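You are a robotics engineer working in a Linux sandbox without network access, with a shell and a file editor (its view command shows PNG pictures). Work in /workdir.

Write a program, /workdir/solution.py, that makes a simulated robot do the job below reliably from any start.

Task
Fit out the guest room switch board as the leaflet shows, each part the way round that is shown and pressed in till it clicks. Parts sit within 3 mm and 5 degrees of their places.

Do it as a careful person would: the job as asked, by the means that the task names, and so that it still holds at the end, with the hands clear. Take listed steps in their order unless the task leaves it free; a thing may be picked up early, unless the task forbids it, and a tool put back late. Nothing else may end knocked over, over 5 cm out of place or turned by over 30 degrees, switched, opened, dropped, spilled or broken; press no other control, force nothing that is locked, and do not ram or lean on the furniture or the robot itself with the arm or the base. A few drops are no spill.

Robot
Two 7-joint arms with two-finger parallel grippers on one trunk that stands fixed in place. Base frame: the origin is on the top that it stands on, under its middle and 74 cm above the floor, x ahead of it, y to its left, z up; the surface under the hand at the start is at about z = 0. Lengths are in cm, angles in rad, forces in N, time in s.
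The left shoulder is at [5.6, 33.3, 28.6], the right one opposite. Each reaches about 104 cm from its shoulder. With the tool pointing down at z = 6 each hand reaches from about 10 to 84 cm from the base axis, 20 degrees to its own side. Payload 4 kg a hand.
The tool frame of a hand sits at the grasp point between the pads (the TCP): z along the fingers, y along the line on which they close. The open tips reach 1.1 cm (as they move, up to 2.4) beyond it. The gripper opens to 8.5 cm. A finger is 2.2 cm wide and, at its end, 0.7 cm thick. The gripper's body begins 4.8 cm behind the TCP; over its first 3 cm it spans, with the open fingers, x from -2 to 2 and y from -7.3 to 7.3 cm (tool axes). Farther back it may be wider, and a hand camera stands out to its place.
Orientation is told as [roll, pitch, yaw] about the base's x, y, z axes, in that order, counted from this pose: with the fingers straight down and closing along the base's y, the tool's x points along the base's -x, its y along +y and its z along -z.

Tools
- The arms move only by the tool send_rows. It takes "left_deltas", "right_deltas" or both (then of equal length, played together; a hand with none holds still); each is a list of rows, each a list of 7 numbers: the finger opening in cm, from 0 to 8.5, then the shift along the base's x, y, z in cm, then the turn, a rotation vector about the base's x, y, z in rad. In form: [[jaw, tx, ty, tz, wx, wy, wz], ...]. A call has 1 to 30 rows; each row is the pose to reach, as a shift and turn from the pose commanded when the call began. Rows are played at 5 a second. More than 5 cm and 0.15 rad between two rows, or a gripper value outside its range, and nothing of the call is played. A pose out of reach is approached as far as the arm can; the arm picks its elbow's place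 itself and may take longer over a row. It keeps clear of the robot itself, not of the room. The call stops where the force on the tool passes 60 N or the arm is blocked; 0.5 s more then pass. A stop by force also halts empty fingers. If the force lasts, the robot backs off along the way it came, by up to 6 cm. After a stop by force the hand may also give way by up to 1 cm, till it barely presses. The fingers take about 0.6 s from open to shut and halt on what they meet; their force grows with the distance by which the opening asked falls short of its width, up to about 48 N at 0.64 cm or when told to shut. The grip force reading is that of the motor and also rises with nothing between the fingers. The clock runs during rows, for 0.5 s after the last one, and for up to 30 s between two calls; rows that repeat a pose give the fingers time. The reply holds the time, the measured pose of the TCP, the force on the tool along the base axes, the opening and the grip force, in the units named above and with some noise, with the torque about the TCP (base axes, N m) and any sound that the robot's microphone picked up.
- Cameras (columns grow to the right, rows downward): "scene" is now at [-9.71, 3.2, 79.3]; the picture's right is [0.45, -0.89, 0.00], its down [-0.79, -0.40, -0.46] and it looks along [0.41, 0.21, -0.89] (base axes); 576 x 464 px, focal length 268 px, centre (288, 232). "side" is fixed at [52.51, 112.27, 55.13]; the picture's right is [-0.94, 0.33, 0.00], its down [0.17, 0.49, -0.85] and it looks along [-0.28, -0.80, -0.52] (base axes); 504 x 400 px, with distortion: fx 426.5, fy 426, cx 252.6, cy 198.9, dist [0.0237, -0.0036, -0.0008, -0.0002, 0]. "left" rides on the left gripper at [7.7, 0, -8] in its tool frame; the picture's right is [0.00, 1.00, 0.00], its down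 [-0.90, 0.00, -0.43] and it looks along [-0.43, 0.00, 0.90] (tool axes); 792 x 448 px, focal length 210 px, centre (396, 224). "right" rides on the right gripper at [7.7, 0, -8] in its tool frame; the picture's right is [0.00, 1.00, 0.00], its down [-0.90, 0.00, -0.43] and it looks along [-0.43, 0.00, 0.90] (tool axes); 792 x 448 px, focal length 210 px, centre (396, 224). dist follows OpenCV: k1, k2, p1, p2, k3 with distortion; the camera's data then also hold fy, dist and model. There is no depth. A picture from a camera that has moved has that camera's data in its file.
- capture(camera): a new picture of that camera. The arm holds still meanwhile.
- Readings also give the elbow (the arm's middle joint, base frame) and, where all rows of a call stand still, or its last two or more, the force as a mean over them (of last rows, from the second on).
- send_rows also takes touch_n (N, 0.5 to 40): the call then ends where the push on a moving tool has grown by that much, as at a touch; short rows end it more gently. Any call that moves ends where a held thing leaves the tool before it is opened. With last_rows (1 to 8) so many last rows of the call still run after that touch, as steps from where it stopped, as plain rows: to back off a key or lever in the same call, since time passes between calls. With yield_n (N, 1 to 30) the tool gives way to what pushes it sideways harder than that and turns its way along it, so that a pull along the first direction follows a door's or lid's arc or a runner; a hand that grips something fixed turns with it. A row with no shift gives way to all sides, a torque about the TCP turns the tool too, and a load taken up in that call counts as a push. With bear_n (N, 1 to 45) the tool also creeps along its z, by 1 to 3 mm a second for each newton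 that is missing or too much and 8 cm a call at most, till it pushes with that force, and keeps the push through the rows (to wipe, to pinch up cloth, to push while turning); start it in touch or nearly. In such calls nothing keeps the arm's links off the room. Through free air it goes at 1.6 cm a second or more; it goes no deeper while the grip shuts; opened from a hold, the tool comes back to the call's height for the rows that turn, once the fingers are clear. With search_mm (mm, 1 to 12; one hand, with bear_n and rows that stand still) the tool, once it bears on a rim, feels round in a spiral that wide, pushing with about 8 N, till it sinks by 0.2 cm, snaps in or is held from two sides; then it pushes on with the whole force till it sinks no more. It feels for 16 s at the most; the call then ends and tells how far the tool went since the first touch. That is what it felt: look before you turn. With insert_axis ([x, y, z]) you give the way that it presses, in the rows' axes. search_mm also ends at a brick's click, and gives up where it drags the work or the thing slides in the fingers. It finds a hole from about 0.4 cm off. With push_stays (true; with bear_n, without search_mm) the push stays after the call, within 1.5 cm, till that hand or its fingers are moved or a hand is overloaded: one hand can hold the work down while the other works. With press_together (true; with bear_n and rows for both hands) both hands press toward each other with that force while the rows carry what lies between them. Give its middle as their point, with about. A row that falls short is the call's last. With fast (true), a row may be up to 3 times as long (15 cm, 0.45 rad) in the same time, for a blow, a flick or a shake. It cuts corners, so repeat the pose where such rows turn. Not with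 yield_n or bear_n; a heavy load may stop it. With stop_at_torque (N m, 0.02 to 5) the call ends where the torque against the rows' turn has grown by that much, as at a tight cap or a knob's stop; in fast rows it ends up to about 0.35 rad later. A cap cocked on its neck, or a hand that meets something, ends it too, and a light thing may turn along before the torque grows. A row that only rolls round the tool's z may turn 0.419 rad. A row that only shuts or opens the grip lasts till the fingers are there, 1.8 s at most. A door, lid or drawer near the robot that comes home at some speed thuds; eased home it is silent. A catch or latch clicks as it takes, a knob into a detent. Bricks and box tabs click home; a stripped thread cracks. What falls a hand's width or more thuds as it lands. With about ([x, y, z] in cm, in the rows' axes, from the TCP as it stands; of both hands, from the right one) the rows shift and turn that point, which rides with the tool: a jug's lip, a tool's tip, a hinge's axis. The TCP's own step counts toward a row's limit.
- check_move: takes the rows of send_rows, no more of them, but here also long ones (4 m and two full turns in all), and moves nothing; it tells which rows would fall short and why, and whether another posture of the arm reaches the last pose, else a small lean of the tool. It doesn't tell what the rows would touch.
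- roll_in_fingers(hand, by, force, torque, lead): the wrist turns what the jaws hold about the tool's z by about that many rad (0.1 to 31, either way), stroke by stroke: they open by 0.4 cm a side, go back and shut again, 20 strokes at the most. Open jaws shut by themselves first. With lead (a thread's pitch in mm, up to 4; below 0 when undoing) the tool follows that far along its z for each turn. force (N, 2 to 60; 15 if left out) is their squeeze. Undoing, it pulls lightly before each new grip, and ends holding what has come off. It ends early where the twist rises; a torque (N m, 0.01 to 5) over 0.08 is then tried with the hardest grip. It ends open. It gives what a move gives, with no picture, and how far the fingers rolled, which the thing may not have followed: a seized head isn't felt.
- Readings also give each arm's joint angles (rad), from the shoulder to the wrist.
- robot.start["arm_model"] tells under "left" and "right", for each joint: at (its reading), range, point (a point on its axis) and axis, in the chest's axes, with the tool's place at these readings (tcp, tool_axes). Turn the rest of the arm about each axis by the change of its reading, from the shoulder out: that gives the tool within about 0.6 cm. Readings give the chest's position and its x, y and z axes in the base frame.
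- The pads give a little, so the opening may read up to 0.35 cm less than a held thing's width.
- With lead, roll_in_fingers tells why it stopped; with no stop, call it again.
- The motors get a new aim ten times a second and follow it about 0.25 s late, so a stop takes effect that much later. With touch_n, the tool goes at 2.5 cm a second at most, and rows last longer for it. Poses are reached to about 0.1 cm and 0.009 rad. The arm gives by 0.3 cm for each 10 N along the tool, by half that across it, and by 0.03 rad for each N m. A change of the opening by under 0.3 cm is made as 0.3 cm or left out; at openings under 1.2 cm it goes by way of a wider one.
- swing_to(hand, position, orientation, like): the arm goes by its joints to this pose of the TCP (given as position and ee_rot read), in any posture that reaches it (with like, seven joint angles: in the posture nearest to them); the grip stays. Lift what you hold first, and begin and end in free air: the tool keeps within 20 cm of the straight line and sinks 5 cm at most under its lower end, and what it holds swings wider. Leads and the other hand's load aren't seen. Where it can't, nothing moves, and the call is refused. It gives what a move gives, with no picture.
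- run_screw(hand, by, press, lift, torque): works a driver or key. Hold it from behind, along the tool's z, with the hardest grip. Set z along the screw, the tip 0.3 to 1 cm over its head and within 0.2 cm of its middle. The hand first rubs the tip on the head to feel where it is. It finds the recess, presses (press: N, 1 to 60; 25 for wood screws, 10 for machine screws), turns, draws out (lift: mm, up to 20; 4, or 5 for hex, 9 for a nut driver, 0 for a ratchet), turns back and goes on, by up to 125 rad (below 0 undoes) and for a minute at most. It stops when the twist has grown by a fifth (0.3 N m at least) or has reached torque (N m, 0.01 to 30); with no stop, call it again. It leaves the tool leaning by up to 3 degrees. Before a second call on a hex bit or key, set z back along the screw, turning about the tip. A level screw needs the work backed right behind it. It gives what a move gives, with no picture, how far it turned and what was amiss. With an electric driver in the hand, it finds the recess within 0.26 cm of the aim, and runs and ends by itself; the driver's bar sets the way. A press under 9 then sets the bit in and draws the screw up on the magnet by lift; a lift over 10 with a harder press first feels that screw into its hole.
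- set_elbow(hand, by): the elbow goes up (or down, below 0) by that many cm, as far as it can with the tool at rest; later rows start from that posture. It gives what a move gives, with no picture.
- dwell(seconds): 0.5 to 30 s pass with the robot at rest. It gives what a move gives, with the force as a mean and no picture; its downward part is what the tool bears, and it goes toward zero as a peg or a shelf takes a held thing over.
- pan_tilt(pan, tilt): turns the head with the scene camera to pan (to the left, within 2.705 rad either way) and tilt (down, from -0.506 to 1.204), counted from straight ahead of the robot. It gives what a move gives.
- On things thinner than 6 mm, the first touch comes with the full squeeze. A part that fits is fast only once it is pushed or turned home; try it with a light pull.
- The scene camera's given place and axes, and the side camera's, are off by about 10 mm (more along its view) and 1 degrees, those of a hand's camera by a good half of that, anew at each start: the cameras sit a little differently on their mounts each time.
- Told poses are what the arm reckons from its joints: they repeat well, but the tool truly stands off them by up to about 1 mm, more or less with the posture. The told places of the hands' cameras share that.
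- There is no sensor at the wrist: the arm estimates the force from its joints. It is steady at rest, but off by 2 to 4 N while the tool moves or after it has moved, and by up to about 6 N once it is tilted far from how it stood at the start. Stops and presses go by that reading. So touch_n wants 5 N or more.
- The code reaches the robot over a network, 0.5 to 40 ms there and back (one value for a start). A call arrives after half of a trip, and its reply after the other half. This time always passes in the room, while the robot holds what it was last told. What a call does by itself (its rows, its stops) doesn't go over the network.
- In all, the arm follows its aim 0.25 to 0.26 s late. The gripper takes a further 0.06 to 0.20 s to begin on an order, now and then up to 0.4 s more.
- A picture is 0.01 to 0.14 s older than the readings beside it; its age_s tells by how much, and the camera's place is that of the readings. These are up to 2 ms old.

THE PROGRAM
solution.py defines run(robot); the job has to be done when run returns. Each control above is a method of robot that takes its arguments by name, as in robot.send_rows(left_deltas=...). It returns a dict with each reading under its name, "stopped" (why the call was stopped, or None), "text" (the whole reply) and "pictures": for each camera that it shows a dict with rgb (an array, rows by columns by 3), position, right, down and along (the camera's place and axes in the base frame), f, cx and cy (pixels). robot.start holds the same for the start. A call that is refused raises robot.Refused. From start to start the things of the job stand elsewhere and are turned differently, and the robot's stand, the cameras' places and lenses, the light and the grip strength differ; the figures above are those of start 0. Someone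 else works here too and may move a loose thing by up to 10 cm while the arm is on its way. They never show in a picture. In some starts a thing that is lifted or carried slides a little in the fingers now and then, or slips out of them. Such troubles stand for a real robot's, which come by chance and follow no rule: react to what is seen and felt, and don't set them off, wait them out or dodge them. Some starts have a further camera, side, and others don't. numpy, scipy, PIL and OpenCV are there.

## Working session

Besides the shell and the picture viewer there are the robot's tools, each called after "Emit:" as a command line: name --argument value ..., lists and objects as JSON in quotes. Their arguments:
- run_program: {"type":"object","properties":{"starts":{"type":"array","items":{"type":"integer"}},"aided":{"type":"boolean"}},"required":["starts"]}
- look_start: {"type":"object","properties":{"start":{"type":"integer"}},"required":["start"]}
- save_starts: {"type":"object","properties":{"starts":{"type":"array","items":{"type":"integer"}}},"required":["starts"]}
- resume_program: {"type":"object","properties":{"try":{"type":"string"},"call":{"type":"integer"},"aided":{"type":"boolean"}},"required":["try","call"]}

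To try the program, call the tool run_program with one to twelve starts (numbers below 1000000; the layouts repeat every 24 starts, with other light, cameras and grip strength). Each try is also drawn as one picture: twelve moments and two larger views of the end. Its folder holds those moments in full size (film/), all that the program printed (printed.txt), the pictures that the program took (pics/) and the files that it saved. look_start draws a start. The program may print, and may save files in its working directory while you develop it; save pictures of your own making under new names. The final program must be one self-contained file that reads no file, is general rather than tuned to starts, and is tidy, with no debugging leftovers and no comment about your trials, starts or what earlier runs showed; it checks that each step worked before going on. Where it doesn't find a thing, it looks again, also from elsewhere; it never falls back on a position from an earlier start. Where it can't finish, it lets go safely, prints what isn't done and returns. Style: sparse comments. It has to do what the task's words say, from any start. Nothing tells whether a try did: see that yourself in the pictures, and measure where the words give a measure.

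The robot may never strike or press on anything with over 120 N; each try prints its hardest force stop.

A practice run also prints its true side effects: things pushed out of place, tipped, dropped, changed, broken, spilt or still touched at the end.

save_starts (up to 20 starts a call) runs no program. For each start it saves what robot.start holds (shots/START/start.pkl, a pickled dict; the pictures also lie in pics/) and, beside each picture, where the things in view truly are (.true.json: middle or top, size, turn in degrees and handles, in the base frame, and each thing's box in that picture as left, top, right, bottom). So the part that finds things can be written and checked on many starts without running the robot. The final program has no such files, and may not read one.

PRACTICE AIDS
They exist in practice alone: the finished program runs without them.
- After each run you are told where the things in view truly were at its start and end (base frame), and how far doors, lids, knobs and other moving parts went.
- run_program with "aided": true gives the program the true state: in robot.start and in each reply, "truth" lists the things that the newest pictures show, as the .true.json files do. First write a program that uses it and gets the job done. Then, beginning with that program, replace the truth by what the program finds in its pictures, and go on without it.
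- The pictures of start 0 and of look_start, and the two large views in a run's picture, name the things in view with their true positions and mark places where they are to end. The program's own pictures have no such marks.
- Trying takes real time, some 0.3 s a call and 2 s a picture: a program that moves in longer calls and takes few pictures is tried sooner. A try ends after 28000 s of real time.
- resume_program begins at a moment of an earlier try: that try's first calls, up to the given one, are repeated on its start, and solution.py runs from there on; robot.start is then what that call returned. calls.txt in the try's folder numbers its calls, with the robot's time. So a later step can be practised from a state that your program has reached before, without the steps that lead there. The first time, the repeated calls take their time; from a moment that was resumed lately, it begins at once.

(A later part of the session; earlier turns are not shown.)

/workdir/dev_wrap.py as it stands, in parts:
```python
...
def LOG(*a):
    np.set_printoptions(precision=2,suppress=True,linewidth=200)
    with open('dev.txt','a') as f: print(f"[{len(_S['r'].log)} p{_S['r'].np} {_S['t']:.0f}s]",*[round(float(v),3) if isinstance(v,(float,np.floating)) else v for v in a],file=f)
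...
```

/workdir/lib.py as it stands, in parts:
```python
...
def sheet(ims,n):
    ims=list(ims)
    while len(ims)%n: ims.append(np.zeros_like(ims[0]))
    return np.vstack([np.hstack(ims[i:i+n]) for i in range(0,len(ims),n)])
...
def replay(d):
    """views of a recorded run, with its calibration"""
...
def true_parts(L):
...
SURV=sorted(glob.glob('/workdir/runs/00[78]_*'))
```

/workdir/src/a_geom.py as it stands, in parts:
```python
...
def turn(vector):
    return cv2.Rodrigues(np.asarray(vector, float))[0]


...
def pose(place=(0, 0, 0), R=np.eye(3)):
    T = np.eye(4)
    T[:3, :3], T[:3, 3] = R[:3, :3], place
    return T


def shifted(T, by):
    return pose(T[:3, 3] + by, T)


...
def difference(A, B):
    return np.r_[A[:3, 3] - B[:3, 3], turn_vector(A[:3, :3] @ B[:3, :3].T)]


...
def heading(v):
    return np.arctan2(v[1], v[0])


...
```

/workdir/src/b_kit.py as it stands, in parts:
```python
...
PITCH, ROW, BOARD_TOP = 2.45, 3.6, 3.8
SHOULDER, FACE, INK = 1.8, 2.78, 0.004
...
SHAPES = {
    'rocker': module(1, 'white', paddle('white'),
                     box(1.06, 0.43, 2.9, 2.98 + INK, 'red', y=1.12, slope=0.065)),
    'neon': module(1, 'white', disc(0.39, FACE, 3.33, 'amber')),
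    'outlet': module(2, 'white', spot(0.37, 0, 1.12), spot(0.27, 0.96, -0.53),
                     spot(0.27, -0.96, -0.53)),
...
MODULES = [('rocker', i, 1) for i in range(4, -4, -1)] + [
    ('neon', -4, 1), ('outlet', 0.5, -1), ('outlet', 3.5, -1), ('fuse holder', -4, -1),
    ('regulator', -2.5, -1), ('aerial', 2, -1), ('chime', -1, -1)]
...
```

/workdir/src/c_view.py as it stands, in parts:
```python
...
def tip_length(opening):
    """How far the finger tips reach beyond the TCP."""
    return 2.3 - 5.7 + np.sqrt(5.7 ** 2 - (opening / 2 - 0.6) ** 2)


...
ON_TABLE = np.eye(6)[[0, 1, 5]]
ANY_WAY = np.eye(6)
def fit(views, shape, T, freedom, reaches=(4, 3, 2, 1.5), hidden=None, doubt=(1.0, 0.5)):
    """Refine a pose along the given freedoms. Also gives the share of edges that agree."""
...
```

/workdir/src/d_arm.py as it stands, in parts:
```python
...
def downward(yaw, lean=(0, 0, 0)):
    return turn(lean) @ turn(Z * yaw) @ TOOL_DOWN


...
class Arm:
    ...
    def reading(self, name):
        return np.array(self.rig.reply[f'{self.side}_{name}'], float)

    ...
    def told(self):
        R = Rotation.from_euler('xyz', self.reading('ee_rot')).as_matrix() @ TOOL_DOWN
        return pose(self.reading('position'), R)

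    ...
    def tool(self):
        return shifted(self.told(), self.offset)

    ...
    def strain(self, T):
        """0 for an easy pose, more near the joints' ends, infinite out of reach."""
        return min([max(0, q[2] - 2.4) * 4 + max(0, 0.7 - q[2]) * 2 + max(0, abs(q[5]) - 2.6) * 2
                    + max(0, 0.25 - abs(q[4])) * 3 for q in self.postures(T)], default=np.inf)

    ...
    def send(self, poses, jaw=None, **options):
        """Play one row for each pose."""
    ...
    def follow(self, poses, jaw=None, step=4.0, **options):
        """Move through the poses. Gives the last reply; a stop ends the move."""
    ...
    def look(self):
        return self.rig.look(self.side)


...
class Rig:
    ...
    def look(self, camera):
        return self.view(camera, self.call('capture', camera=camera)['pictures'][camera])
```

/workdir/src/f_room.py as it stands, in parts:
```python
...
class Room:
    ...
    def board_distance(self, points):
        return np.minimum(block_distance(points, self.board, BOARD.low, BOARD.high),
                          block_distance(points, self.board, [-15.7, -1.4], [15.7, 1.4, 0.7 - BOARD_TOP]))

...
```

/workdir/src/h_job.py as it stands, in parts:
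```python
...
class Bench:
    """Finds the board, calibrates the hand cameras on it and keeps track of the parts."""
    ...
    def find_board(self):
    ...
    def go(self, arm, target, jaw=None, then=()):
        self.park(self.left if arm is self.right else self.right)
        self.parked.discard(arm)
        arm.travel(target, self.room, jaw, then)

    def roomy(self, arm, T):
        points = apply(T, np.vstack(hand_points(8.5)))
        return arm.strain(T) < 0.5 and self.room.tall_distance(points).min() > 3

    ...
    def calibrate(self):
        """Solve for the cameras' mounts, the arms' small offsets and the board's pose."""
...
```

```bash
cd /workdir && cat src/e_sight.py src/f_room.py src/h_job.py dev_wrap.py lib.py mk.sh x1.py
```

```text
# ---------------------------------------------------------------- colours

TONE = np.array([[1 / 3, 1, 0], [1 / 3, -1, -1], [1 / 3, 0, 1]], np.float32)


def grade(view, room):
    """Give the view its colours relative to the table's own, and the table's extent."""
    tone = np.log(view.rgb + 12) @ TONE
    view.fixed = view.cover(room.fixtures(), 2)
    height, width = tone.shape[:2]
    small = cv2.resize(tone, (width // 4, height // 4), interpolation=cv2.INTER_AREA)
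    ground = view.ground(np.stack(np.meshgrid(*map(np.arange, small.shape[1::-1])), -1) * 4 + 1.5)
    x, y, _ = np.moveaxis(apply(inv(room.leaflet), ground), -1, 0)
    usable = ~(view.blocked | view.fixed)[2::4, 2::4] & (x < 15) & (norm(ground - view.eye, axis=2) < 90)
    sure = usable & (ground[..., 0] > 0) & (np.abs(y) < 50)
    table = np.median(small[sure if sure.sum() > 200 else ~view.blocked[2::4, 2::4]], axis=0)
    for sigma in (20, 8, 4):
        weight = usable * np.exp(-(((small - table) / [0.3, 0.055, 0.055]) ** 2).sum(2))
        weight = cv2.erode(weight, np.ones((2, 2)))[..., None]
        spread = cv2.GaussianBlur(np.dstack([weight * small, weight]), (0, 0), sigma)
        table = (spread[..., :3] + 0.01 * table) / (spread[..., 3:] + 0.01)
    view.tone = tone - cv2.resize(table.astype(np.float32), (width, height))
    plain = cv2.erode((weight > 0.3).astype(np.uint8), np.ones((3, 3), np.uint8)) | sure
    _, labels = cv2.connectedComponents(plain)
    top = np.argwhere(np.isin(labels, np.unique(labels[sure])))[:, ::-1] * 4 + 2
    view.table = np.zeros((height, width), np.uint8)
    if len(top):
        cv2.fillConvexPoly(view.table, cv2.convexHull(top.astype(np.int32)), 1)
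    return view


# ---------------------------------------------------------------- the room

def block_distance(points, T, low, high):
    """Distance from a box that is taken to go on down to the table."""
    q = apply(inv(T), points)
    q = np.maximum(q - high, np.r_[low[:2], -1e3] - q)
    return norm(np.maximum(q, 0), axis=-1) + np.minimum(q.max(-1), 0)


class Room:
    """What the hands have to keep clear of."""

    def __init__(self, board, leaflet, posts):
        self.board, self.leaflet, self.posts = board, leaflet, posts
        self.loose, self.fitted = [], []

    def board_distance(self, points):
        return np.minimum(block_distance(points, self.board, BOARD.low, BOARD.high),
                          block_distance(points, self.board, [-15.7, -1.4], [15.7, 1.4, 0.7 - BOARD_TOP]))

    def tall_distance(self, points):
        """From the leaning leaflets, the wall behind them and the robot's own posts."""
        x, y, z = np.moveaxis(apply(inv(self.leaflet), points), -1, 0)
        distance = np.minimum(np.maximum(0.49 * z - 0.87 * x, y - 21), 18 - x)
        for post in self.posts:
            distance = np.minimum(distance, norm(points[..., :2] - post[:2], axis=-1) - 4.8)
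        return distance

    def lift_needed(self, points):
        over_board = self.board_distance(points * [1, 1, 0]) < 4
        lift = max(0.0, (np.where(over_board, 7.6, 5.2) - points[:, 2]).max())
        while lift < 20 and self.tall_distance(points + lift * Z).min() < 0.8:
            lift += 1
        return lift

    def fixtures(self):
        """The board with its lugs, the leaflet with its prop and the head's post, as blocks."""
        return [apply(self.board, BOARD.hulls[0]),
                apply(self.board, grid((-15.7, 15.7), (-1.4, 1.4), (-BOARD_TOP, 0.6 - BOARD_TOP))),
                apply(self.leaflet, np.r_[grid((-0.4, 17), (-21.3, 21.3), (-0.6, 0.2)),
                                          grid((14.3,), (-21.3, 21.3), (26,))]),
                rod(np.zeros(3), 25 * Z, 5.0)]


# ---------------------------------------------------------------- getting to know the table

def viewpoint(point, R, distance, off_axis=0.2):
    """The tool pose that has the point in the clear part of the hand camera's picture."""
    camera = R @ CAMERA[:3, :3]
    eye = point - distance * camera @ [0, -np.sin(off_axis), np.cos(off_axis)]
    return pose(eye - R @ CAMERA[:3, 3], R)


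def station(arm, azimuth, radius, z, spin):
    place = arm.shoulder * [1, 1, 0] + radius * bearing(azimuth) + z * Z
    return pose(place, downward(azimuth + np.pi - spin))


class Bench:
    """Finds the board, calibrates the hand cameras on it and keeps track of the parts."""

    def __init__(self, robot):
        self.rig = Rig(robot)
        self.left, self.right = self.arms = list(self.rig.arms.values())
        self.room, self.parked = None, set()

    def find_board(self):
        view = self.rig.view('scene', self.rig.robot.start['pictures']['scene'])
        for pan in (0.5, 0.0, 1.0, -0.5, None):
            ahead = view.ground(view.centre, BOARD_TOP)
            score, board = match_plan(view, BOARD_TOP, ahead, 35, (14.5, 9), board_pattern,
                                      np.arange(-np.pi, 0, np.pi / 60), 0.5)
            if score > 0.5:
                break
            if pan is None:
                raise Trouble('the board is not in sight')
            self.rig.call('pan_tilt', pan=pan, tilt=1.1)
            view = self.rig.look('scene')
        leaflet = board @ pose([-2.8, 22.3, 0.6 - BOARD_TOP], turn(Z * np.pi / 2))
        self.room = Room(board, leaflet, [self.left.shoulder, self.right.shoulder, np.zeros(3)])

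    def park(self, arm):
        if arm not in self.parked:
            q = arm.posture(arm.goal)
            spin = np.clip(wrap(q[3] + q[5]), -2, 2)
            arm.travel(station(arm, 1.35 if arm is self.left else -0.15, 28, 21, spin), self.room)
            self.parked.add(arm)

    def go(self, arm, target, jaw=None, then=()):
        self.park(self.left if arm is self.right else self.right)
        self.parked.discard(arm)
        arm.travel(target, self.room, jaw, then)

    def roomy(self, arm, T):
        points = apply(T, np.vstack(hand_points(8.5)))
        return arm.strain(T) < 0.5 and self.room.tall_distance(points).min() > 3

    def board_views(self, arm):
        """Pictures of the board from all sides, each with the board's pose in the camera's axes."""
        sights = []
        for spin, sideways, distance in ((2.2, 0.4, 16), (0.9, -0.4, 19), (-0.3, 0.0, 24),
                                         (-1.2, 0.4, 19), (-2.2, -0.4, 16))[::-1]:
            middle = self.room.board[:3, 3]
            azimuth = heading(middle - arm.shoulder)
            for farther, inward in itertools.product((0, 4, 8), (0, 0.15, -0.15, 0.3, -0.3, 0.45)):
                lean = sideways * bearing(azimuth) + inward * bearing(azimuth + np.pi / 2)
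                T = viewpoint(middle, downward(azimuth + np.pi - spin, lean), distance + farther)
                if self.roomy(arm, T):
                    try:
                        self.go(arm, T, 8.5)
                        break
                    except OutOfReach:
                        continue
            view = arm.look()
            yaws = heading(self.room.board[:, 0]) + grid((0, np.pi), np.arange(-0.075, 0.08, 0.015)).sum(1)
            _, T = match_plan(view, BOARD_TOP, middle, 6, (14.5, 9), board_pattern, yaws)
            T, agreement = max((fit([view], BOARD, shifted(T, (T[:3, 3] - view.eye) * k), ANY_WAY,
                                    (8, 6, 4, 3, 2, 1.5), doubt=(5, 1)) for k in (-0.07, 0, 0.07)),
                               key=lambda result: result[1])
            if agreement > 0.6:
                sights.append((view, view.inverse @ T))
                self.room.board = pose([*T[:2, 3], BOARD_TOP], turn(Z * heading(T[:, 0])))
        if len(sights) < 3:
            raise Trouble(f'the {arm.side} camera did not see the board well')
        return sights

    def calibrate(self):
        """Solve for the cameras' mounts, the arms' small offsets and the board's pose."""
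        sights = self.board_views(self.right) + self.board_views(self.left)
        rough = self.room.board

        def misfit(x):
            self.room.board = board = nudged(rough, x[:3] @ ON_TABLE)
            for arm, own in zip(self.arms, x[3:].reshape(2, 9)):
                arm.mount, arm.offset = nudged(np.eye(4), own[:6]), own[6:]
            return np.concatenate(
                [difference(view.arm.camera_pose(view.told) @ seen, board) * np.repeat([1, 12], 3)
                 for view, seen in sights] + [0.15 * arm.offset for arm in self.arms])

        error = misfit(least_squares(misfit, np.zeros(21), loss='soft_l1', f_scale=0.04).x)
        if np.median(np.abs(error)) > 0.06:
            raise Trouble('the pictures of the board do not agree')
        self.room.leaflet = self.room.board @ pose([-2.8, 22.3, 0.6 - BOARD_TOP], turn(Z * np.pi / 2))
        for view, _ in sights:
            view.place()
        self.error = error
        return [view for view, _ in sights]

    def sweep(self):
        views = []
        stops = [(self.left, a, r, -1.57) for a, r in (
            (-1.15, 24), (-0.55, 36), (0.05, 32), (0.45, 46), (0.45, 24), (0.85, 46), (1.25, 44), (1.1, 22), (1.7, 30))]
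        stops += [(self.right, 0.75, 40, 1.57), (self.right, 1.2, 38, 1.57)]
        for arm, azimuth, radius, spin in stops:
            for nearer in (0, 4, 8, 12):
                T = station(arm, azimuth, radius - nearer, 19, spin)
                if self.roomy(arm, T):
                    try:
                        self.go(arm, T, 8.5)
                    except OutOfReach:
                        continue
                    views.append(arm.look())
                    break
        return views

# ======== development wrapper
import pickle as _pk, time as _tm, traceback as _tb
class _Rec:
    def __init__(s,r): s._r=r; s.start=r.start; s.Refused=r.Refused; s.log=[]; s.np=0
    def __getattr__(s,n):
        def f(**k):
            try: r=getattr(s._r,n)(**k)
            except s.Refused as e:
                LOG('REFUSED',n,str(e)[:200]); raise
            d={a:b for a,b in r.items() if a!='pictures'}
            d['pictures']={c:{a:b for a,b in p.items() if a!='rgb'} for c,p in r.get('pictures',{}).items()}
            s.log.append((n,k,d)); s.np+=n=='capture'
            if 'time' in r: _S['t']=r['time']
            if n!='capture':
                x=[l for l in r['text'].split('\n') if not l.startswith(('left_','right_','chest','head','time','every row','left joints','right joints'))]
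                if x: LOG('   <',n,' | '.join(x)[:330])
            return r
        return f
_S={'t':0,'t0':_tm.time()}
def LOG(*a):
    np.set_printoptions(precision=2,suppress=True,linewidth=200)
    with open('dev.txt','a') as f: print(f"[{len(_S['r'].log)} p{_S['r'].np} {_S['t']:.0f}s]",*[round(float(v),3) if isinstance(v,(float,np.floating)) else v for v in a],file=f)
_run=run
_init=Bench.__init__
def _i(s,*a): _S['b']=s; _init(s,*a)
Bench.__init__=_i
def run(robot):
    r=_S['r']=_Rec(robot)
    try: _run(r)
    except Exception: LOG(_tb.format_exc()); print('CRASH',_tb.format_exc()[-400:])
    finally:
        b=_S.get('b')
        LOG('real',_tm.time()-_S['t0'],'cpu',_tm.process_time())
        st={a:v for a,v in r.start.items() if a!='pictures'}; st['pictures']={c:{a:v for a,v in p.items() if a!='rgb'} for c,p in r.start['pictures'].items()}
        _pk.dump(dict(start=st,log=r.log,cal={a.side:(a.mount,a.offset) for a in b.arms},board=b.room.board,leaflet=b.room.leaflet,extra=_S.get('extra')),open('log.pkl','wb'))
import glob,pickle,types
for f in sorted(glob.glob('/workdir/src/*.py')): exec(compile(open(f).read(),f,'exec'))
np.set_printoptions(precision=3,suppress=True,linewidth=170)
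def load(f): return pickle.load(open(f,'rb'))
def sheet(ims,n):
    ims=list(ims)
    while len(ims)%n: ims.append(np.zeros_like(ims[0]))
    return np.vstack([np.hstack(ims[i:i+n]) for i in range(0,len(ims),n)])
def fakerig(s): return Rig(types.SimpleNamespace(start=load(f'/workdir/shots/{s}/start.pkl')))
def replay(d):
    """views of a recorded run, with its calibration"""
    L=load(d+'/log.pkl'); fs=[f for f in sorted(glob.glob(d+'/pics/*.png'),key=lambda f:int(f.split('/')[-1].split('_')[0])) if '/000_' not in f]
    b=Bench.__new__(Bench); Bench.__init__(b,types.SimpleNamespace(start=L['start']))
    for a in b.arms: a.mount,a.offset=L['cal'][a.side]
    b.room=Room(L['board'],L['leaflet'],[b.left.shoulder,b.right.shoulder,np.zeros(3)])
    caps=[];rep=L['start'];truth=L['start'].get('truth')
    for n,k,r in L['log']:
        if 'left_position' in r: rep=r
        if n=='capture': caps.append((k['camera'],r,rep))
    def view(i):
        cam,r,rep=caps[i]; b.rig.reply=rep
        v=b.rig.view(cam,dict(r['pictures'][cam],rgb=cv2.imread(fs[i])[...,::-1])); v.truth=r.get('truth'); v.file=fs[i]; return v
    return b,view,len(caps),L
NAMES={'rocker switch':'rocker','neon indicator':'neon','grey fuse holder':'fuse holder','fan regulator':'regulator','blue chime switch':'chime','three-pin outlet':'outlet','black aerial outlet':'aerial','brown fan knob':'knob','red lens':'lens'}
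def true_parts(L):
    D={}
    for T in [L['start'].get('truth')]+[r.get('truth') for n,k,r in L['log']]:
        for t in T or []: D[(t['name'],round(t['centre'][0]/2),round(t['centre'][1]/2))]=t
    out=[]
    for t in D.values():
        if t['name'] not in NAMES: print(t); continue
        T=pose(t['centre'],turn(Z*np.radians(t['yaw']))@turn(-Y*np.radians(t['tilt'])))@pose([0,0,-t['size'][2]/2])
        if not any(norm(T[:3,3]-o[1][:3,3])<.5 for o in out): out.append((NAMES[t['name']],T))
    return out
SURV=sorted(glob.glob('/workdir/runs/00[78]_*'))
#!/bin/bash
cd /workdir; cat src/*.py "$@" dev_wrap.py > solution.py; python3 -m py_compile solution.py
def run(robot):
    b=Bench(robot); b.find_board(); b.calibrate()
    LOG(b.room.board[:3,3],heading(b.room.board[:,1]),[(difference(a.mount,np.eye(4))*[1,1,1,57,57,57],a.offset,a.camera_bias) for a in b.arms]); LOG(len(b.error)//6-1,np.abs(b.error[:-6].reshape(-1,6)).max(0))
    b.sweep()
```

View /workdir/start0/pics/000_scene.png

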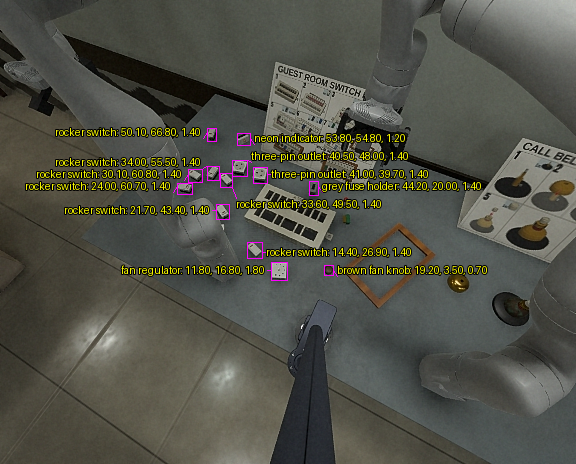

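```bash
cd /workdir && cat > t0.py <<'E'
from lib import *
b,view,n,L=replay(SURV[0])
print(SURV[0],n,b.room.board[:3,3])
ims=[cv2.resize(cv2.imread(view(i).file),(528,299),interpolation=cv2.INTER_AREA) for i in range(9,21)]
cv2.imwrite('v/a.png',sheet(ims,3))
for k,T in true_parts(L): print(k,T[:3,3].round(1),round(np.degrees(heading(T[:,1]))))
E
python3 t0.py
```

```text
/workdir/runs/007_start15 21 [24.987 36.94   3.8  ]
neon [40.3 76.3  1. ] -106
rocker [36.2 54.   0. ] -78
rocker [-1.2 59.2  0. ] 175
rocker [34.2 61.2  0. ] -6
rocker [44.3 64.1  0. ] -90
rocker [48.7 79.9  0. ] 101
rocker [20.1 87.7  0. ] -3
rocker [41.9 56.7  0. ] -124
rocker [ 8.1 62.4  0. ] 103
fuse holder [19.1 72.4  0. ] -101
regulator [24.5 60.5  0. ] 178
chime [23.7 78.   0. ] -178
outlet [34.9 69.2  0. ] 158
aerial [ 5.4 43.2  0. ] 146
outlet [38.  34.9  0. ] 98
knob [12.2 43.8  0. ] 22
```

View /workdir/v/a.png

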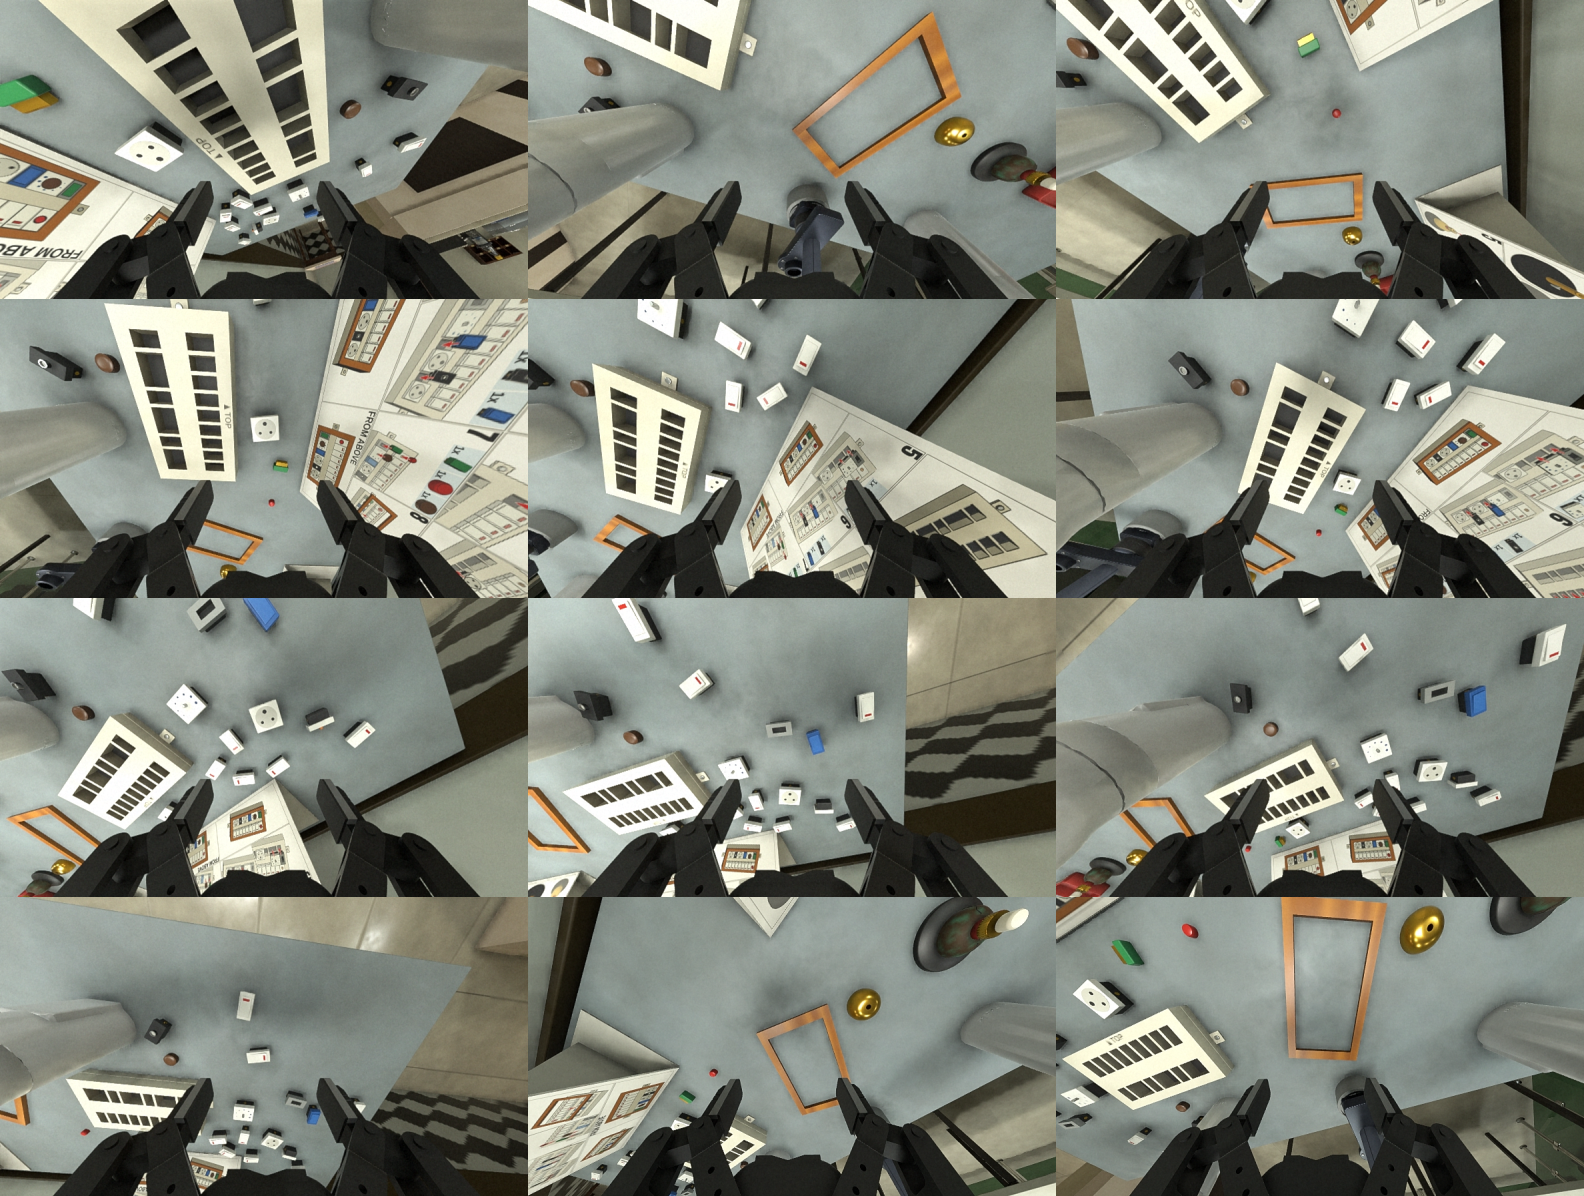

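```bash
cd /workdir && cat > xt.py <<'E'
NAMES={'rocker switch':'rocker','neon indicator':'neon','grey fuse holder':'fuse holder','fan regulator':'regulator','blue chime switch':'chime','three-pin outlet':'outlet','black aerial outlet':'aerial','brown fan knob':'knob','red lens':'lens'}
def tparts(truth):
    return [(NAMES[t['name']],pose(t['centre'],turn(Z*np.radians(t['yaw']))@turn(-Y*np.radians(t['tilt'])))@pose([0,0,-t['size'][2]/2])) for t in truth if t['name'] in NAMES]
def ST(a,tag): LOG(tag,a.tool[:3,3],'F',a.reading('ft_force'),'M',a.reading('moment'),'op',a.opening,float(a.reading('finger_force')))
E
cat > x2.py <<'E'
def run(robot):
    b=Bench(robot); b.find_board(); b.calibrate(); a=b.left; B=b.room.board
    LOG(B[:3,3],a.offset)
    P=tparts(robot.start['truth'])
    done=0
    for kind,i,row in MODULES[:8]+MODULES[9:11]:
        S=B@pose([i*PITCH,row*ROW,-SHOULDER])
        c=[]
        for j,(k,T) in enumerate(P):
            if k!=kind: continue
            for f in (0,np.pi):
                G=pose([0,0,2.05+tip_length(4.4)],downward(f))
                gap=min(norm(T[:3,3]-o[1][:3,3]) for o in P if o[1] is not T)
                s=a.strain(T@G)+a.strain(S@G)+a.strain(shifted(S@G,6*Z))
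                if s<1 and b.roomy(a,T@G) and gap>6.3 and b.room.board_distance(T[:3,3][None])[0]>4.8: c.append((s,j,f,G))
        if not c: LOG('none',kind,i); continue
        _,j,f,G=min(c,key=lambda c:c[0]); T=P.pop(j)[1]
        b.go(a,shifted(T@G,5*Z),5.6); v=a.look()
        T2,ag=fit([v],SHAPES[kind],T,ON_TABLE); LOG('fit',kind,difference(T2,T),ag)
        if ag<.5: continue
        T=T2
        a.follow([T@G],step=1,touch_n=10); ST(a,'down')
        a.send([a.goal],0); ST(a,'shut'); v=a.look()
        H,ag=fit([v],SHAPES[kind],T,ANY_WAY); LOG('inhand',difference(inv(v.tool)@H,inv(G)),ag)
        a.follow([shifted(a.goal,6*Z)],step=1.5); ST(a,'up')
        b.go(a,shifted(S@G,4*Z)); v=a.look()
        H,ag=fit([v],SHAPES[kind],v.tool@inv(G),ANY_WAY); LOG('inhand',difference(inv(v.tool)@H,inv(G)),ag); ST(a,'over')
        LOG('target',(S@G)[:3,3])
        if done%2==0:
            for dz in (2.2,1.8,1.5,1.2,.9,.6,.4,.2,0,-.2,-.4,-.6,-.8,-1):
                r=a.send([shifted(S@G,dz*Z)]); ST(a,f'dz{dz}')
                if 'click' in r['text']: LOG(list(r.keys())); break
        else:
            r=a.follow([shifted(S@G,-.3*Z)],step=.3,touch_n=8); ST(a,'touch')
            for n in (15,30,45):
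                r=a.send([a.goal]*8,bear_n=n); ST(a,f'bear{n}')
                if 'click' in r['text']: break
        a.look()
        a.aim=a.told(); a.send([a.goal]); a.send([a.goal],5.4); ST(a,'open')
        a.follow([shifted(S@G,5*Z)],step=1.5); v=a.look()
        H,ag=fit([v],SHAPES[kind],S,ANY_WAY); LOG('seat',difference(H,S),ag)
        done+=1
        if done==4: break
    S=B@pose([7,0,0])
    for op in (0,2.5,4.4):
        G=pose([0,0,tip_length(op)],downward(np.pi/2))
        if a.strain(S@G)>1: G=pose([0,0,tip_length(op)],downward(-np.pi/2))
        b.go(a,shifted(S@G,4*Z),op)
        for dz in (1,.3,.2,.1,0,-.1,-.2,-.4,-.6):
            a.send([shifted(S@G,dz*Z)]*2); ST(a,f'op{op} dz{dz}')
        a.follow([shifted(S@G,5*Z)])
E
./mk.sh xt.py x2.py
```

```text
(no output)
```

Emit:
run_program --starts '[0,1,8]' --aided true

```text
start 0: the program ran to its end; ended at 153 s after 123 calls; force stops 1, the hardest at 63 N; side effects: none; picture: runs/009_start0/film.png
truly, at the start (base frame, cm): neon indicator middle [53.8, 54.8, 1.2], turned 61.0 degrees; rocker switch middle [24.0, 60.7, 1.4], turned -168.0 degrees; rocker switch middle [15.0, 39.7, 1.4], turned 124.0 degrees; rocker switch middle [30.1, 60.8, 1.4], turned -7.0 degrees; rocker switch middle [14.4, 26.9, 1.4], turned -19.0 degrees; rocker switch middle [33.6, 49.5, 1.4], turned -22.0 degrees; rocker switch middle [34.0, 55.5, 1.4], turned 94.0 degrees; rocker switch middle [50.1, 66.8, 1.4], turned 111.0 degrees; rocker switch middle [21.7, 43.4, 1.4], turned 152.0 degrees; grey fuse holder middle [44.2, 20.0, 1.4], turned 101.0 degrees; fan regulator middle [11.8, 16.8, 1.8], turned -156.0 degrees; blue chime switch middle [14.8, 48.9, 1.4], turned -150.0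 degrees; three-pin outlet middle [40.5, 48.0, 1.4], turned 16.0 degrees; black aerial outlet middle [24.0, 74.8, 1.4], turned -124.0 degrees; three-pin outlet middle [41.0, 39.7, 1.4], turned 18.0 degrees; brown fan knob middle [19.2, 3.5, 0.7], turned 99.0 degrees
truly, at the end (base frame, cm): neon indicator middle [53.8, 54.8, 1.2], turned 61.0 degrees; rocker switch middle [24.0, 60.7, 1.4], turned -168.0 degrees; rocker switch middle [15.0, 39.7, 1.4], turned 124.0 degrees; rocker switch middle [30.1, 60.8, 1.4], turned -7.0 degrees; rocker switch middle [14.4, 26.9, 1.4], turned -19.0 degrees; rocker switch middle [33.6, 49.5, 1.4], turned -22.0 degrees; rocker switch middle [34.0, 55.5, 1.4], turned 94.0 degrees; rocker switch middle [33.6, 12.2, 3.4], turned -90.0 degrees; rocker switch middle [21.7, 43.4, 1.4], turned 152.0 degrees; grey fuse holder middle [44.2, 20.0, 1.4], turned 101.0 degrees; fan regulator middle [11.8, 16.8, 1.8], turned -156.0 degrees; blue chime switch middle [14.8, 48.9, 1.4], turned -150.0 degrees; three-pin outlet middle [26.4, 13.4, 3.4], turned -90.0 degrees; black aerial outlet middle [24.0, 74.8, 1.4], turned -124.0 degrees; three-pin outlet middle [41.0, 39.7, 1.4], turned 18.0 degrees; brown fan knob middle [19.2, 3.5, 0.7], turned 99.0 degrees

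start 1: the program ran to its end; ended at 208 s after 170 calls; force stops 2, the hardest at 76 N; side effects: none; picture: runs/009_start1/film.png
truly, at the start (base frame, cm): neon indicator middle [15.3, 69.8, 1.2], turned 19.0 degrees; rocker switch middle [33.2, 56.6, 1.4], turned 108.0 degrees; rocker switch middle [27.5, 65.1, 1.4], turned -83.0 degrees; rocker switch middle [23.9, 49.2, 1.4], turned -70.0 degrees; rocker switch middle [35.7, 50.8, 1.4], turned 138.0 degrees; rocker switch middle [7.5, 47.2, 1.4], turned -105.0 degrees; rocker switch middle [40.6, 59.2, 1.4], turned -84.0 degrees; rocker switch middle [44.2, 63.9, 1.4], turned -90.0 degrees; rocker switch middle [42.1, 50.4, 1.4], turned -34.0 degrees; grey fuse holder middle [34.7, 65.5, 1.4], turned 171.0 degrees; fan regulator middle [43.3, 33.8, 1.8], turned 90.0 degrees; blue chime switch middle [20.4, 62.8, 1.4], turned -178.0 degrees; three-pin outlet middle [47.4, 41.3, 1.4], turned -176.0 degrees; black aerial outlet middle [15.9, 39.4, 1.4], turned -94.0 degrees; three-pin outlet middle [16.7, 30.4, 1.4], turned -39.0 degrees; brown fan knob middle [43.3, 24.3, 0.7], turned -7.0 degrees
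truly, at the end (base frame, cm): neon indicator middle [15.3, 69.8, 1.2], turned 19.0 degrees; rocker switch middle [33.6, 22.2, 3.4], turned -90.0 degrees; rocker switch middle [33.6, 24.6, 3.4], turned -90.0 degrees; rocker switch middle [23.9, 49.2, 1.4], turned -70.0 degrees; rocker switch middle [33.6, 27.1, 3.4], turned -90.0 degrees; rocker switch middle [7.5, 47.2, 1.4], turned -105.0 degrees; rocker switch middle [40.6, 59.2, 1.4], turned -84.0 degrees; rocker switch middle [44.2, 63.9, 1.4], turned -90.0 degrees; rocker switch middle [33.7, 29.5, 3.4], turned -90.0 degrees; grey fuse holder middle [34.7, 65.5, 1.4], turned 171.0 degrees; fan regulator middle [43.3, 33.8, 1.8], turned 90.0 degrees; blue chime switch middle [20.4, 62.8, 1.4], turned -178.0 degrees; three-pin outlet middle [47.4, 41.3, 1.4], turned -176.0 degrees; black aerial outlet middle [15.9, 39.4, 1.4], turned -94.0 degrees; three-pin outlet middle [16.7, 30.4, 1.4], turned -39.0 degrees; brown fan knob middle [43.3, 24.3, 0.7], turned -7.0 degrees

start 8: the program ran to its end; ended at 54 s after 37 calls; force stops 0; side effects: none; picture: runs/009_start8/film.png
truly, at the start (base frame, cm): neon indicator middle [20.2, 56.7, 1.2], turned -19.0 degrees; rocker switch middle [33.1, 59.0, 1.4], turned -134.0 degrees; rocker switch middle [15.0, 38.6, 1.4], turned -6.0 degrees; rocker switch middle [24.2, 42.1, 1.4], turned 92.0 degrees; rocker switch middle [40.2, 60.3, 1.4], turned 74.0 degrees; rocker switch middle [38.8, 41.5, 1.4], turned 120.0 degrees; rocker switch middle [52.6, 68.4, 1.4], turned -7.0 degrees; rocker switch middle [43.5, 25.2, 1.4], turned 70.0 degrees; rocker switch middle [14.4, 28.9, 1.4], turned -29.0 degrees; grey fuse holder middle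 [35.2, 52.9, 1.4], turned -118.0 degrees; fan regulator middle [40.0, 6.7, 1.8], turned 173.0 degrees; blue chime switch middle [26.5, 51.0, 1.4], turned -161.0 degrees; three-pin outlet middle [45.9, 33.2, 1.4], turned 148.0 degrees; black aerial outlet middle [50.4, 55.8, 1.4], turned -179.0 degrees; three-pin outlet middle [46.7, 18.2, 1.4], turned 84.0 degrees; brown fan knob middle [19.7, 13.2, 0.7], turned 47.0 degrees
truly, at the end (base frame, cm): neon indicator middle [20.2, 56.7, 1.2], turned -19.0 degrees; rocker switch middle [33.1, 59.0, 1.4], turned -134.0 degrees; rocker switch middle [15.0, 38.6, 1.4], turned -6.0 degrees; rocker switch middle [24.2, 42.1, 1.4], turned 92.0 degrees; rocker switch middle [40.2, 60.3, 1.4], turned 74.0 degrees; rocker switch middle [38.8, 41.5, 1.4], turned 120.0 degrees; rocker switch middle [52.6, 68.4, 1.4], turned -7.0 degrees; rocker switch middle [43.5, 25.2, 1.4], turned 70.0 degrees; rocker switch middle [14.4, 28.9, 1.4], turned -29.0 degrees; grey fuse holder middle [35.2, 52.9, 1.4], turned -118.0 degrees; fan regulator middle [40.0, 6.7, 1.8], turned 173.0 degrees; blue chime switch middle [26.5, 51.0, 1.4], turned -161.0 degrees; three-pin outlet middle [45.9, 33.2, 1.4], turned 148.0 degrees; black aerial outlet middle [50.4, 55.8, 1.4], turned -179.0 degrees; three-pin outlet middle [46.7, 18.2, 1.4], turned 84.0 degrees; brown fan knob middle [19.7, 13.2, 0.7], turned 47.0 degrees
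CRASH       ~~~~^^^
  File "solution.py", line 800, in run
    b.go(a,shifted(T@G,5*Z),5.6); v=a.look()
    ~~~~^^^^^^^^^^^^^^^^^^^^^^^^
  File "solution.py", line 706, in go
    arm.travel(target, self.room, jaw, then)
    ~~~~~~~~~~^^^^^^^^^^^^^^^^^^^^^^^^^^^^^^
  File "solution.py", line 550, in travel
    raise OutOfReach('the place is out of reach')
<run_path>.OutOfReach: the place is out of reach
```

```bash
cd /workdir && cut -c1-300 runs/009_start1/dev.txt | head -75; echo ....; tail -30 runs/009_start1/dev.txt | cut -c1-200
```

```text
[31 p10 40s] [30.08 31.97  3.8 ] [ 0.03  0.02 -0.04]
[34 p11 44s] fit rocker [-0.    0.04  0.    0.    0.    0.  ] 0.827
[35 p11 46s] down [33.15 56.66  4.11] F [-0.2 -0.9  1. ] M [0.33 0.03 0.13] op 5.66 0.0
[36 p11 48s] shut [33.14 56.64  4.12] F [-0.1 -0.8  0.9] M [0.32 0.05 0.12] op 4.49 50.2
[37 p12 48s] inhand [-0.1  -0.    0.1   0.   -0.01  0.  ] 0.737
[38 p12 50s] up [33.2  56.67 10.14] F [ 0.4 -0.2 -3.4] M [ 0.25 -0.17 -0.05] op 4.49 50.8
[42 p13 59s] inhand [-0.03  0.    0.08 -0.    0.01 -0.01] 0.569
[42 p13 59s] over [33.64 22.17 10.15] F [-0.1  2.  -4.6] M [-0.21  0.11 -0.22] op 4.49 51.2
[42 p13 59s] target [33.69 22.17  6.12]
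[43 p13 60s] dz2.2 [33.63 22.17  8.28] F [-0.9 -0.1 -0.4] M [ 0.36 -0.02  0.06] op 4.49 50.4
[44 p13 60s] dz1.8 [33.69 22.21  7.95] F [-1.4  1.3  0.5] M [-0.09 -0.08  0.13] op 4.49 50.9
[45 p13 61s] dz1.5 [33.7  22.19  7.58] F [-1.7  0.   0. ] M [ 0.11 -0.01  0.14] op 4.49 50.6
[46 p13 62s] dz1.2 [33.7  22.22  7.41] F [-3.4  0.6  3.1] M [ 0.3  -0.36  0.22] op 4.49 50.7
[47 p13 63s] dz0.9 [33.69 22.2   7.09] F [-4.3  1.9  2.5] M [ 0.3  -0.18  0.27] op 4.49 51.0
[48 p13 63s] dz0.6 [33.71 22.21  6.8 ] F [-4.6  3.3  4.9] M [ 0.08 -0.02  0.05] op 4.49 50.9
[49 p13 64s] dz0.4 [33.7  22.21  6.69] F [-4.   3.4  8.2] M [ 0.09  0.06 -0.07] op 4.49 51.0
[50 p13 65s] dz0.2 [33.7  22.21  6.61] F [-4.6  4.3 12.8] M [ 0.06  0.03 -0.03] op 4.49 50.4
[51 p13 66s]    < send_rows heard: snap
[51 p13 66s] dz0 [33.65 22.24  6.18] F [-2.9  5.6 12.1] M [0.11 0.14 0.18] op 4.49 50.4
[52 p13 66s] dz-0.2 [33.7  22.24  6.11] F [-3.5  6.4 19.4] M [0.03 0.21 0.28] op 4.49 51.0
[53 p13 67s] dz-0.4 [33.7  22.24  6.09] F [-2.6  8.4 21.4] M [0.13 0.48 0.16] op 4.49 50.7
[54 p13 68s] dz-0.6 [33.69 22.23  6.08] F [-4.9 10.4 40.3] M [0.09 0.43 0.06] op 4.49 51.2
[55 p13 69s]    < send_rows stops so far: 1, the hardest at 60 N | stopped in row 1 (left hand): the force on the tool passed its limit at 60 N (the readings are from after the stop); the commanded pose is now the measured one
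[55 p13 69s] dz-0.8 [33.68 22.21  5.99] F [0.2 1.1 1.2] M [-0.02  0.16 -0.1 ] op 4.49 50.6
[56 p13 70s]    < send_rows stops so far: 1, the hardest at 60 N
[56 p13 70s] dz-1 [33.68 22.21  5.98] F [-4.8  2.1 26. ] M [ 0.32 -0.16 -0.13] op 4.49 51.0
[58 p14 70s]    < send_rows stops so far: 1, the hardest at 60 N
[59 p14 72s]    < send_rows stops so far: 1, the hardest at 60 N
[59 p14 72s] open [33.68 22.22  5.97] F [ 1.1  0.1 -0.5] M [ 0.05  0.15 -0.11] op 5.34 0.0
[60 p14 73s]    < send_rows stops so far: 1, the hardest at 60 N
[61 p15 73s] seat [ 0.04  1.27  1.19  0.21 -0.07  0.04] 0.541
[63 p15 77s]    < send_rows stops so far: 1, the hardest at 60 N
[64 p16 77s] fit rocker [ 0.02  0.    0.    0.    0.   -0.01] 0.839
[65 p16 80s]    < send_rows stops so far: 1, the hardest at 60 N
[65 p16 80s] down [27.43 65.09  4.07] F [-0.9 -1.1  0.3] M [ 0.41 -0.34  0.08] op 5.69 0.1
[66 p16 81s]    < send_rows stops so far: 1, the hardest at 60 N
[66 p16 81s] shut [27.47 65.12  4.1 ] F [-0.2 -0.8 -0.5] M [0.23 0.09 0.02] op 4.52 50.5
[67 p17 81s] inhand [-0.11 -0.01  0.04  0.01 -0.04  0.  ] 0.739
[68 p17 83s]    < send_rows stops so far: 1, the hardest at 60 N
[68 p17 83s] up [27.52 65.07 10.11] F [-1.8  0.  -2.2] M [ 0.11 -0.12  0.  ] op 4.52 50.8
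[70 p17 87s]    < send_rows stops so far: 1, the hardest at 60 N
[71 p18 87s] inhand [ 0.02  0.02  0.14 -0.01  0.05 -0.02] 0.572
[71 p18 87s] over [33.7  24.64 10.06] F [ 0.3 -0.3 -2.1] M [ 0.    0.22 -0.13] op 4.52 50.2
[71 p18 87s] target [33.69 24.62  6.12]
[72 p18 90s]    < send_rows stops so far: 1, the hardest at 60 N | stopped in row 12 (left hand): the force on the tool changed by as much as was asked; the commanded pose now lies on the row's line, as far along as the tool got
[72 p18 90s] touch [33.69 24.66  7.32] F [-0.5 -0.4  0. ] M [ 0.17  0.02 -0.07] op 4.52 50.5
[73 p18 92s]    < send_rows stops so far: 1, the hardest at 60 N
[73 p18 92s] bear15 [33.68 24.69  6.65] F [-3.5  0.6 16. ] M [ 0.01 -0.09  0.23] op 4.52 50.4
[74 p18 94s]    < send_rows heard: snap | stops so far: 1, the hardest at 60 N
[74 p18 94s] bear30 [33.69 24.69  6.09] F [-6.5  4.1 31.1] M [ 0.19 -0.08  0.04] op 4.52 50.8
[75 p18 96s]    < send_rows stops so far: 1, the hardest at 60 N
[75 p18 96s] bear45 [33.67 24.67  5.98] F [-8.7  1.7 41.5] M [ 0.38 -0.64  0.23] op 4.49 50.0
[77 p19 97s]    < send_rows stops so far: 1, the hardest at 60 N
[78 p19 98s]    < send_rows stops so far: 1, the hardest at 60 N
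[78 p19 98s] open [33.67 24.66  5.98] F [ 0.5 -0.1 -0.5] M [ 0.1   0.24 -0.02] op 5.34 0.1
[79 p19 100s]    < send_rows stops so far: 1, the hardest at 60 N
[80 p20 100s] seat [ 0.13  0.08  0.04  0.01 -0.05  0.02] 0.583
[82 p20 105s]    < send_rows stops so far: 1, the hardest at 60 N
[83 p20 107s]    < send_rows stops so far: 1, the hardest at 60 N
[84 p21 107s] fit rocker [0.04 0.02 0.   0.   0.   0.01] 0.827
[85 p21 110s]    < send_rows stops so far: 1, the hardest at 60 N
[85 p21 110s] down [35.77 50.79  4.14] F [1.4 0.5 0.2] M [0.01 0.33 0.09] op 5.69 0.0
[86 p21 112s]    < send_rows stops so far: 1, the hardest at 60 N
[86 p21 112s] shut [35.75 50.79  4.12] F [ 0.4  0.1 -1.4] M [ 0.08 -0.02  0.12] op 4.49 50.3
[87 p22 112s] inhand [-0.1  -0.01  0.07  0.   -0.02  0.  ] 0.787
[88 p22 113s]    < send_rows stops so far: 1, the hardest at 60 N
[88 p22 113s] up [35.7  50.77 10.16] F [ 0.  -1.4 -2.7] M [ 0.2   0.04 -0.05] op 4.49 50.3
[90 p22 119s]    < send_rows stops so far: 1, the hardest at 60 N
[91 p22 121s]    < send_rows stops so far: 1, the hardest at 60 N
[92 p23 121s] inhand [-0.06 -0.01  0.2   0.    0.03  0.  ] 0.633
[92 p23 121s] over [33.68 27.12 10.12] F [ 0.2  0.6 -0.4] M [ 0.01  0.07 -0.14] op 4.49 50.4
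[92 p23 121s] target [33.69 27.07  6.12]
[93 p23 122s]    < send_rows stops so far: 1, the hardest at 60 N
[93 p23 122s] dz2.2 [33.6  27.07  8.31] F [ 0.5  1.  -1. ] M [-0.02  0.12  0.15] op 4.49 50.4
[94 p23 122s]    < send_rows stops so far: 1, the hardest at 60 N
....
[154 p30 192s]    < send_rows stops so far: 2, the hardest at 76 N
[154 p30 192s] op2.5 dz-0.1 [30.1  25.01  6.16] F [-0.6 -0.4  6.4] M [-0.04  0.12  0.09] op 2.54 0.3
[155 p30 193s]    < send_rows stops so far: 2, the hardest at 76 N
[155 p30 193s] op2.5 dz-0.2 [30.1  25.01  6.16] F [-1.  -0.3  9.5] M [-0.04  0.15  0.1 ] op 2.54 0.3
[156 p30 194s]    < send_rows stops so far: 2, the hardest at 76 N
[156 p30 194s] op2.5 dz-0.4 [30.1  24.98  6.15] F [-0.8  1.5 24.3] M [0.03 0.24 0.26] op 2.57 2.7
[157 p30 195s]    < send_rows stops so far: 2, the hardest at 76 N
[157 p30 195s] op2.5 dz-0.6 [30.1  24.96  6.16] F [-3.1  2.4 47.4] M [-0.01  0.21  0.08] op 2.42 8.5
[158 p30 196s]    < send_rows stops so far: 2, the hardest at 76 N | stopped in row 2 (left hand): the held thing left the tool; the commanded pose is now the measured one
[160 p30 198s]    < send_rows stops so far: 2, the hardest at 76 N
[161 p30 199s]    < send_rows stops so far: 2, the hardest at 76 N
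[161 p30 199s] op4.4 dz1 [30.02 24.95  6.88] F [-0.7 -2.2 -0.2] M [ 0.38 -0.09  0.03] op 4.45 0.0
[162 p30 200s]    < send_rows stops so far: 2, the hardest at 76 N
[162 p30 200s] op4.4 dz0.3 [30.06 25.    6.15] F [-0.1 -1.1  0.8] M [0.09 0.01 0.04] op 4.45 0.1
[163 p30 200s]    < send_rows stops so far: 2, the hardest at 76 N
[163 p30 200s] op4.4 dz0.2 [30.14 24.98  6.03] F [-0.5 -0.6  0.4] M [-0.12 -0.14  0.14] op 4.45 0.1
[164 p30 201s]    < send_rows stops so far: 2, the hardest at 76 N
[164 p30 201s] op4.4 dz0.1 [30.14 24.98  6.04] F [-0.5 -0.6  0.4] M [-0.1  -0.13  0.15] op 4.45 0.2
[165 p30 202s]    < send_rows stops so far: 2, the hardest at 76 N
[165 p30 202s] op4.4 dz0 [30.13 24.97  5.95] F [0.1 1.  3.8] M [-0.25  0.16  0.26] op 4.45 0.4
[166 p30 203s]    < send_rows stops so far: 2, the hardest at 76 N
[166 p30 203s] op4.4 dz-0.1 [30.14 24.96  5.94] F [-0.1  1.5  7.2] M [-0.28  0.21  0.22] op 4.45 1.2
[167 p30 204s]    < send_rows stops so far: 2, the hardest at 76 N
[167 p30 204s] op4.4 dz-0.2 [30.14 24.95  5.93] F [-0.3  1.6 10.3] M [-0.25  0.23  0.24] op 4.45 1.6
[168 p30 206s]    < send_rows stops so far: 2, the hardest at 76 N
[168 p30 206s] op4.4 dz-0.4 [30.12 24.94  5.94] F [-0.2  1.  25.9] M [0.22 0.43 0.02] op 4.25 5.8
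[169 p30 207s]    < send_rows stops so far: 2, the hardest at 76 N
[169 p30 207s] op4.4 dz-0.6 [30.13 24.95  5.91] F [-1.5  0.9 44.3] M [0.19 0.29 0.06] op 4.37 11.4
[170 p30 208s]    < send_rows stops so far: 2, the hardest at 76 N | stopped in row 2 (left hand): the held thing left the tool; the commanded pose is now the measured one
[170 p30 208s] real 207.677 cpu 3.167
```

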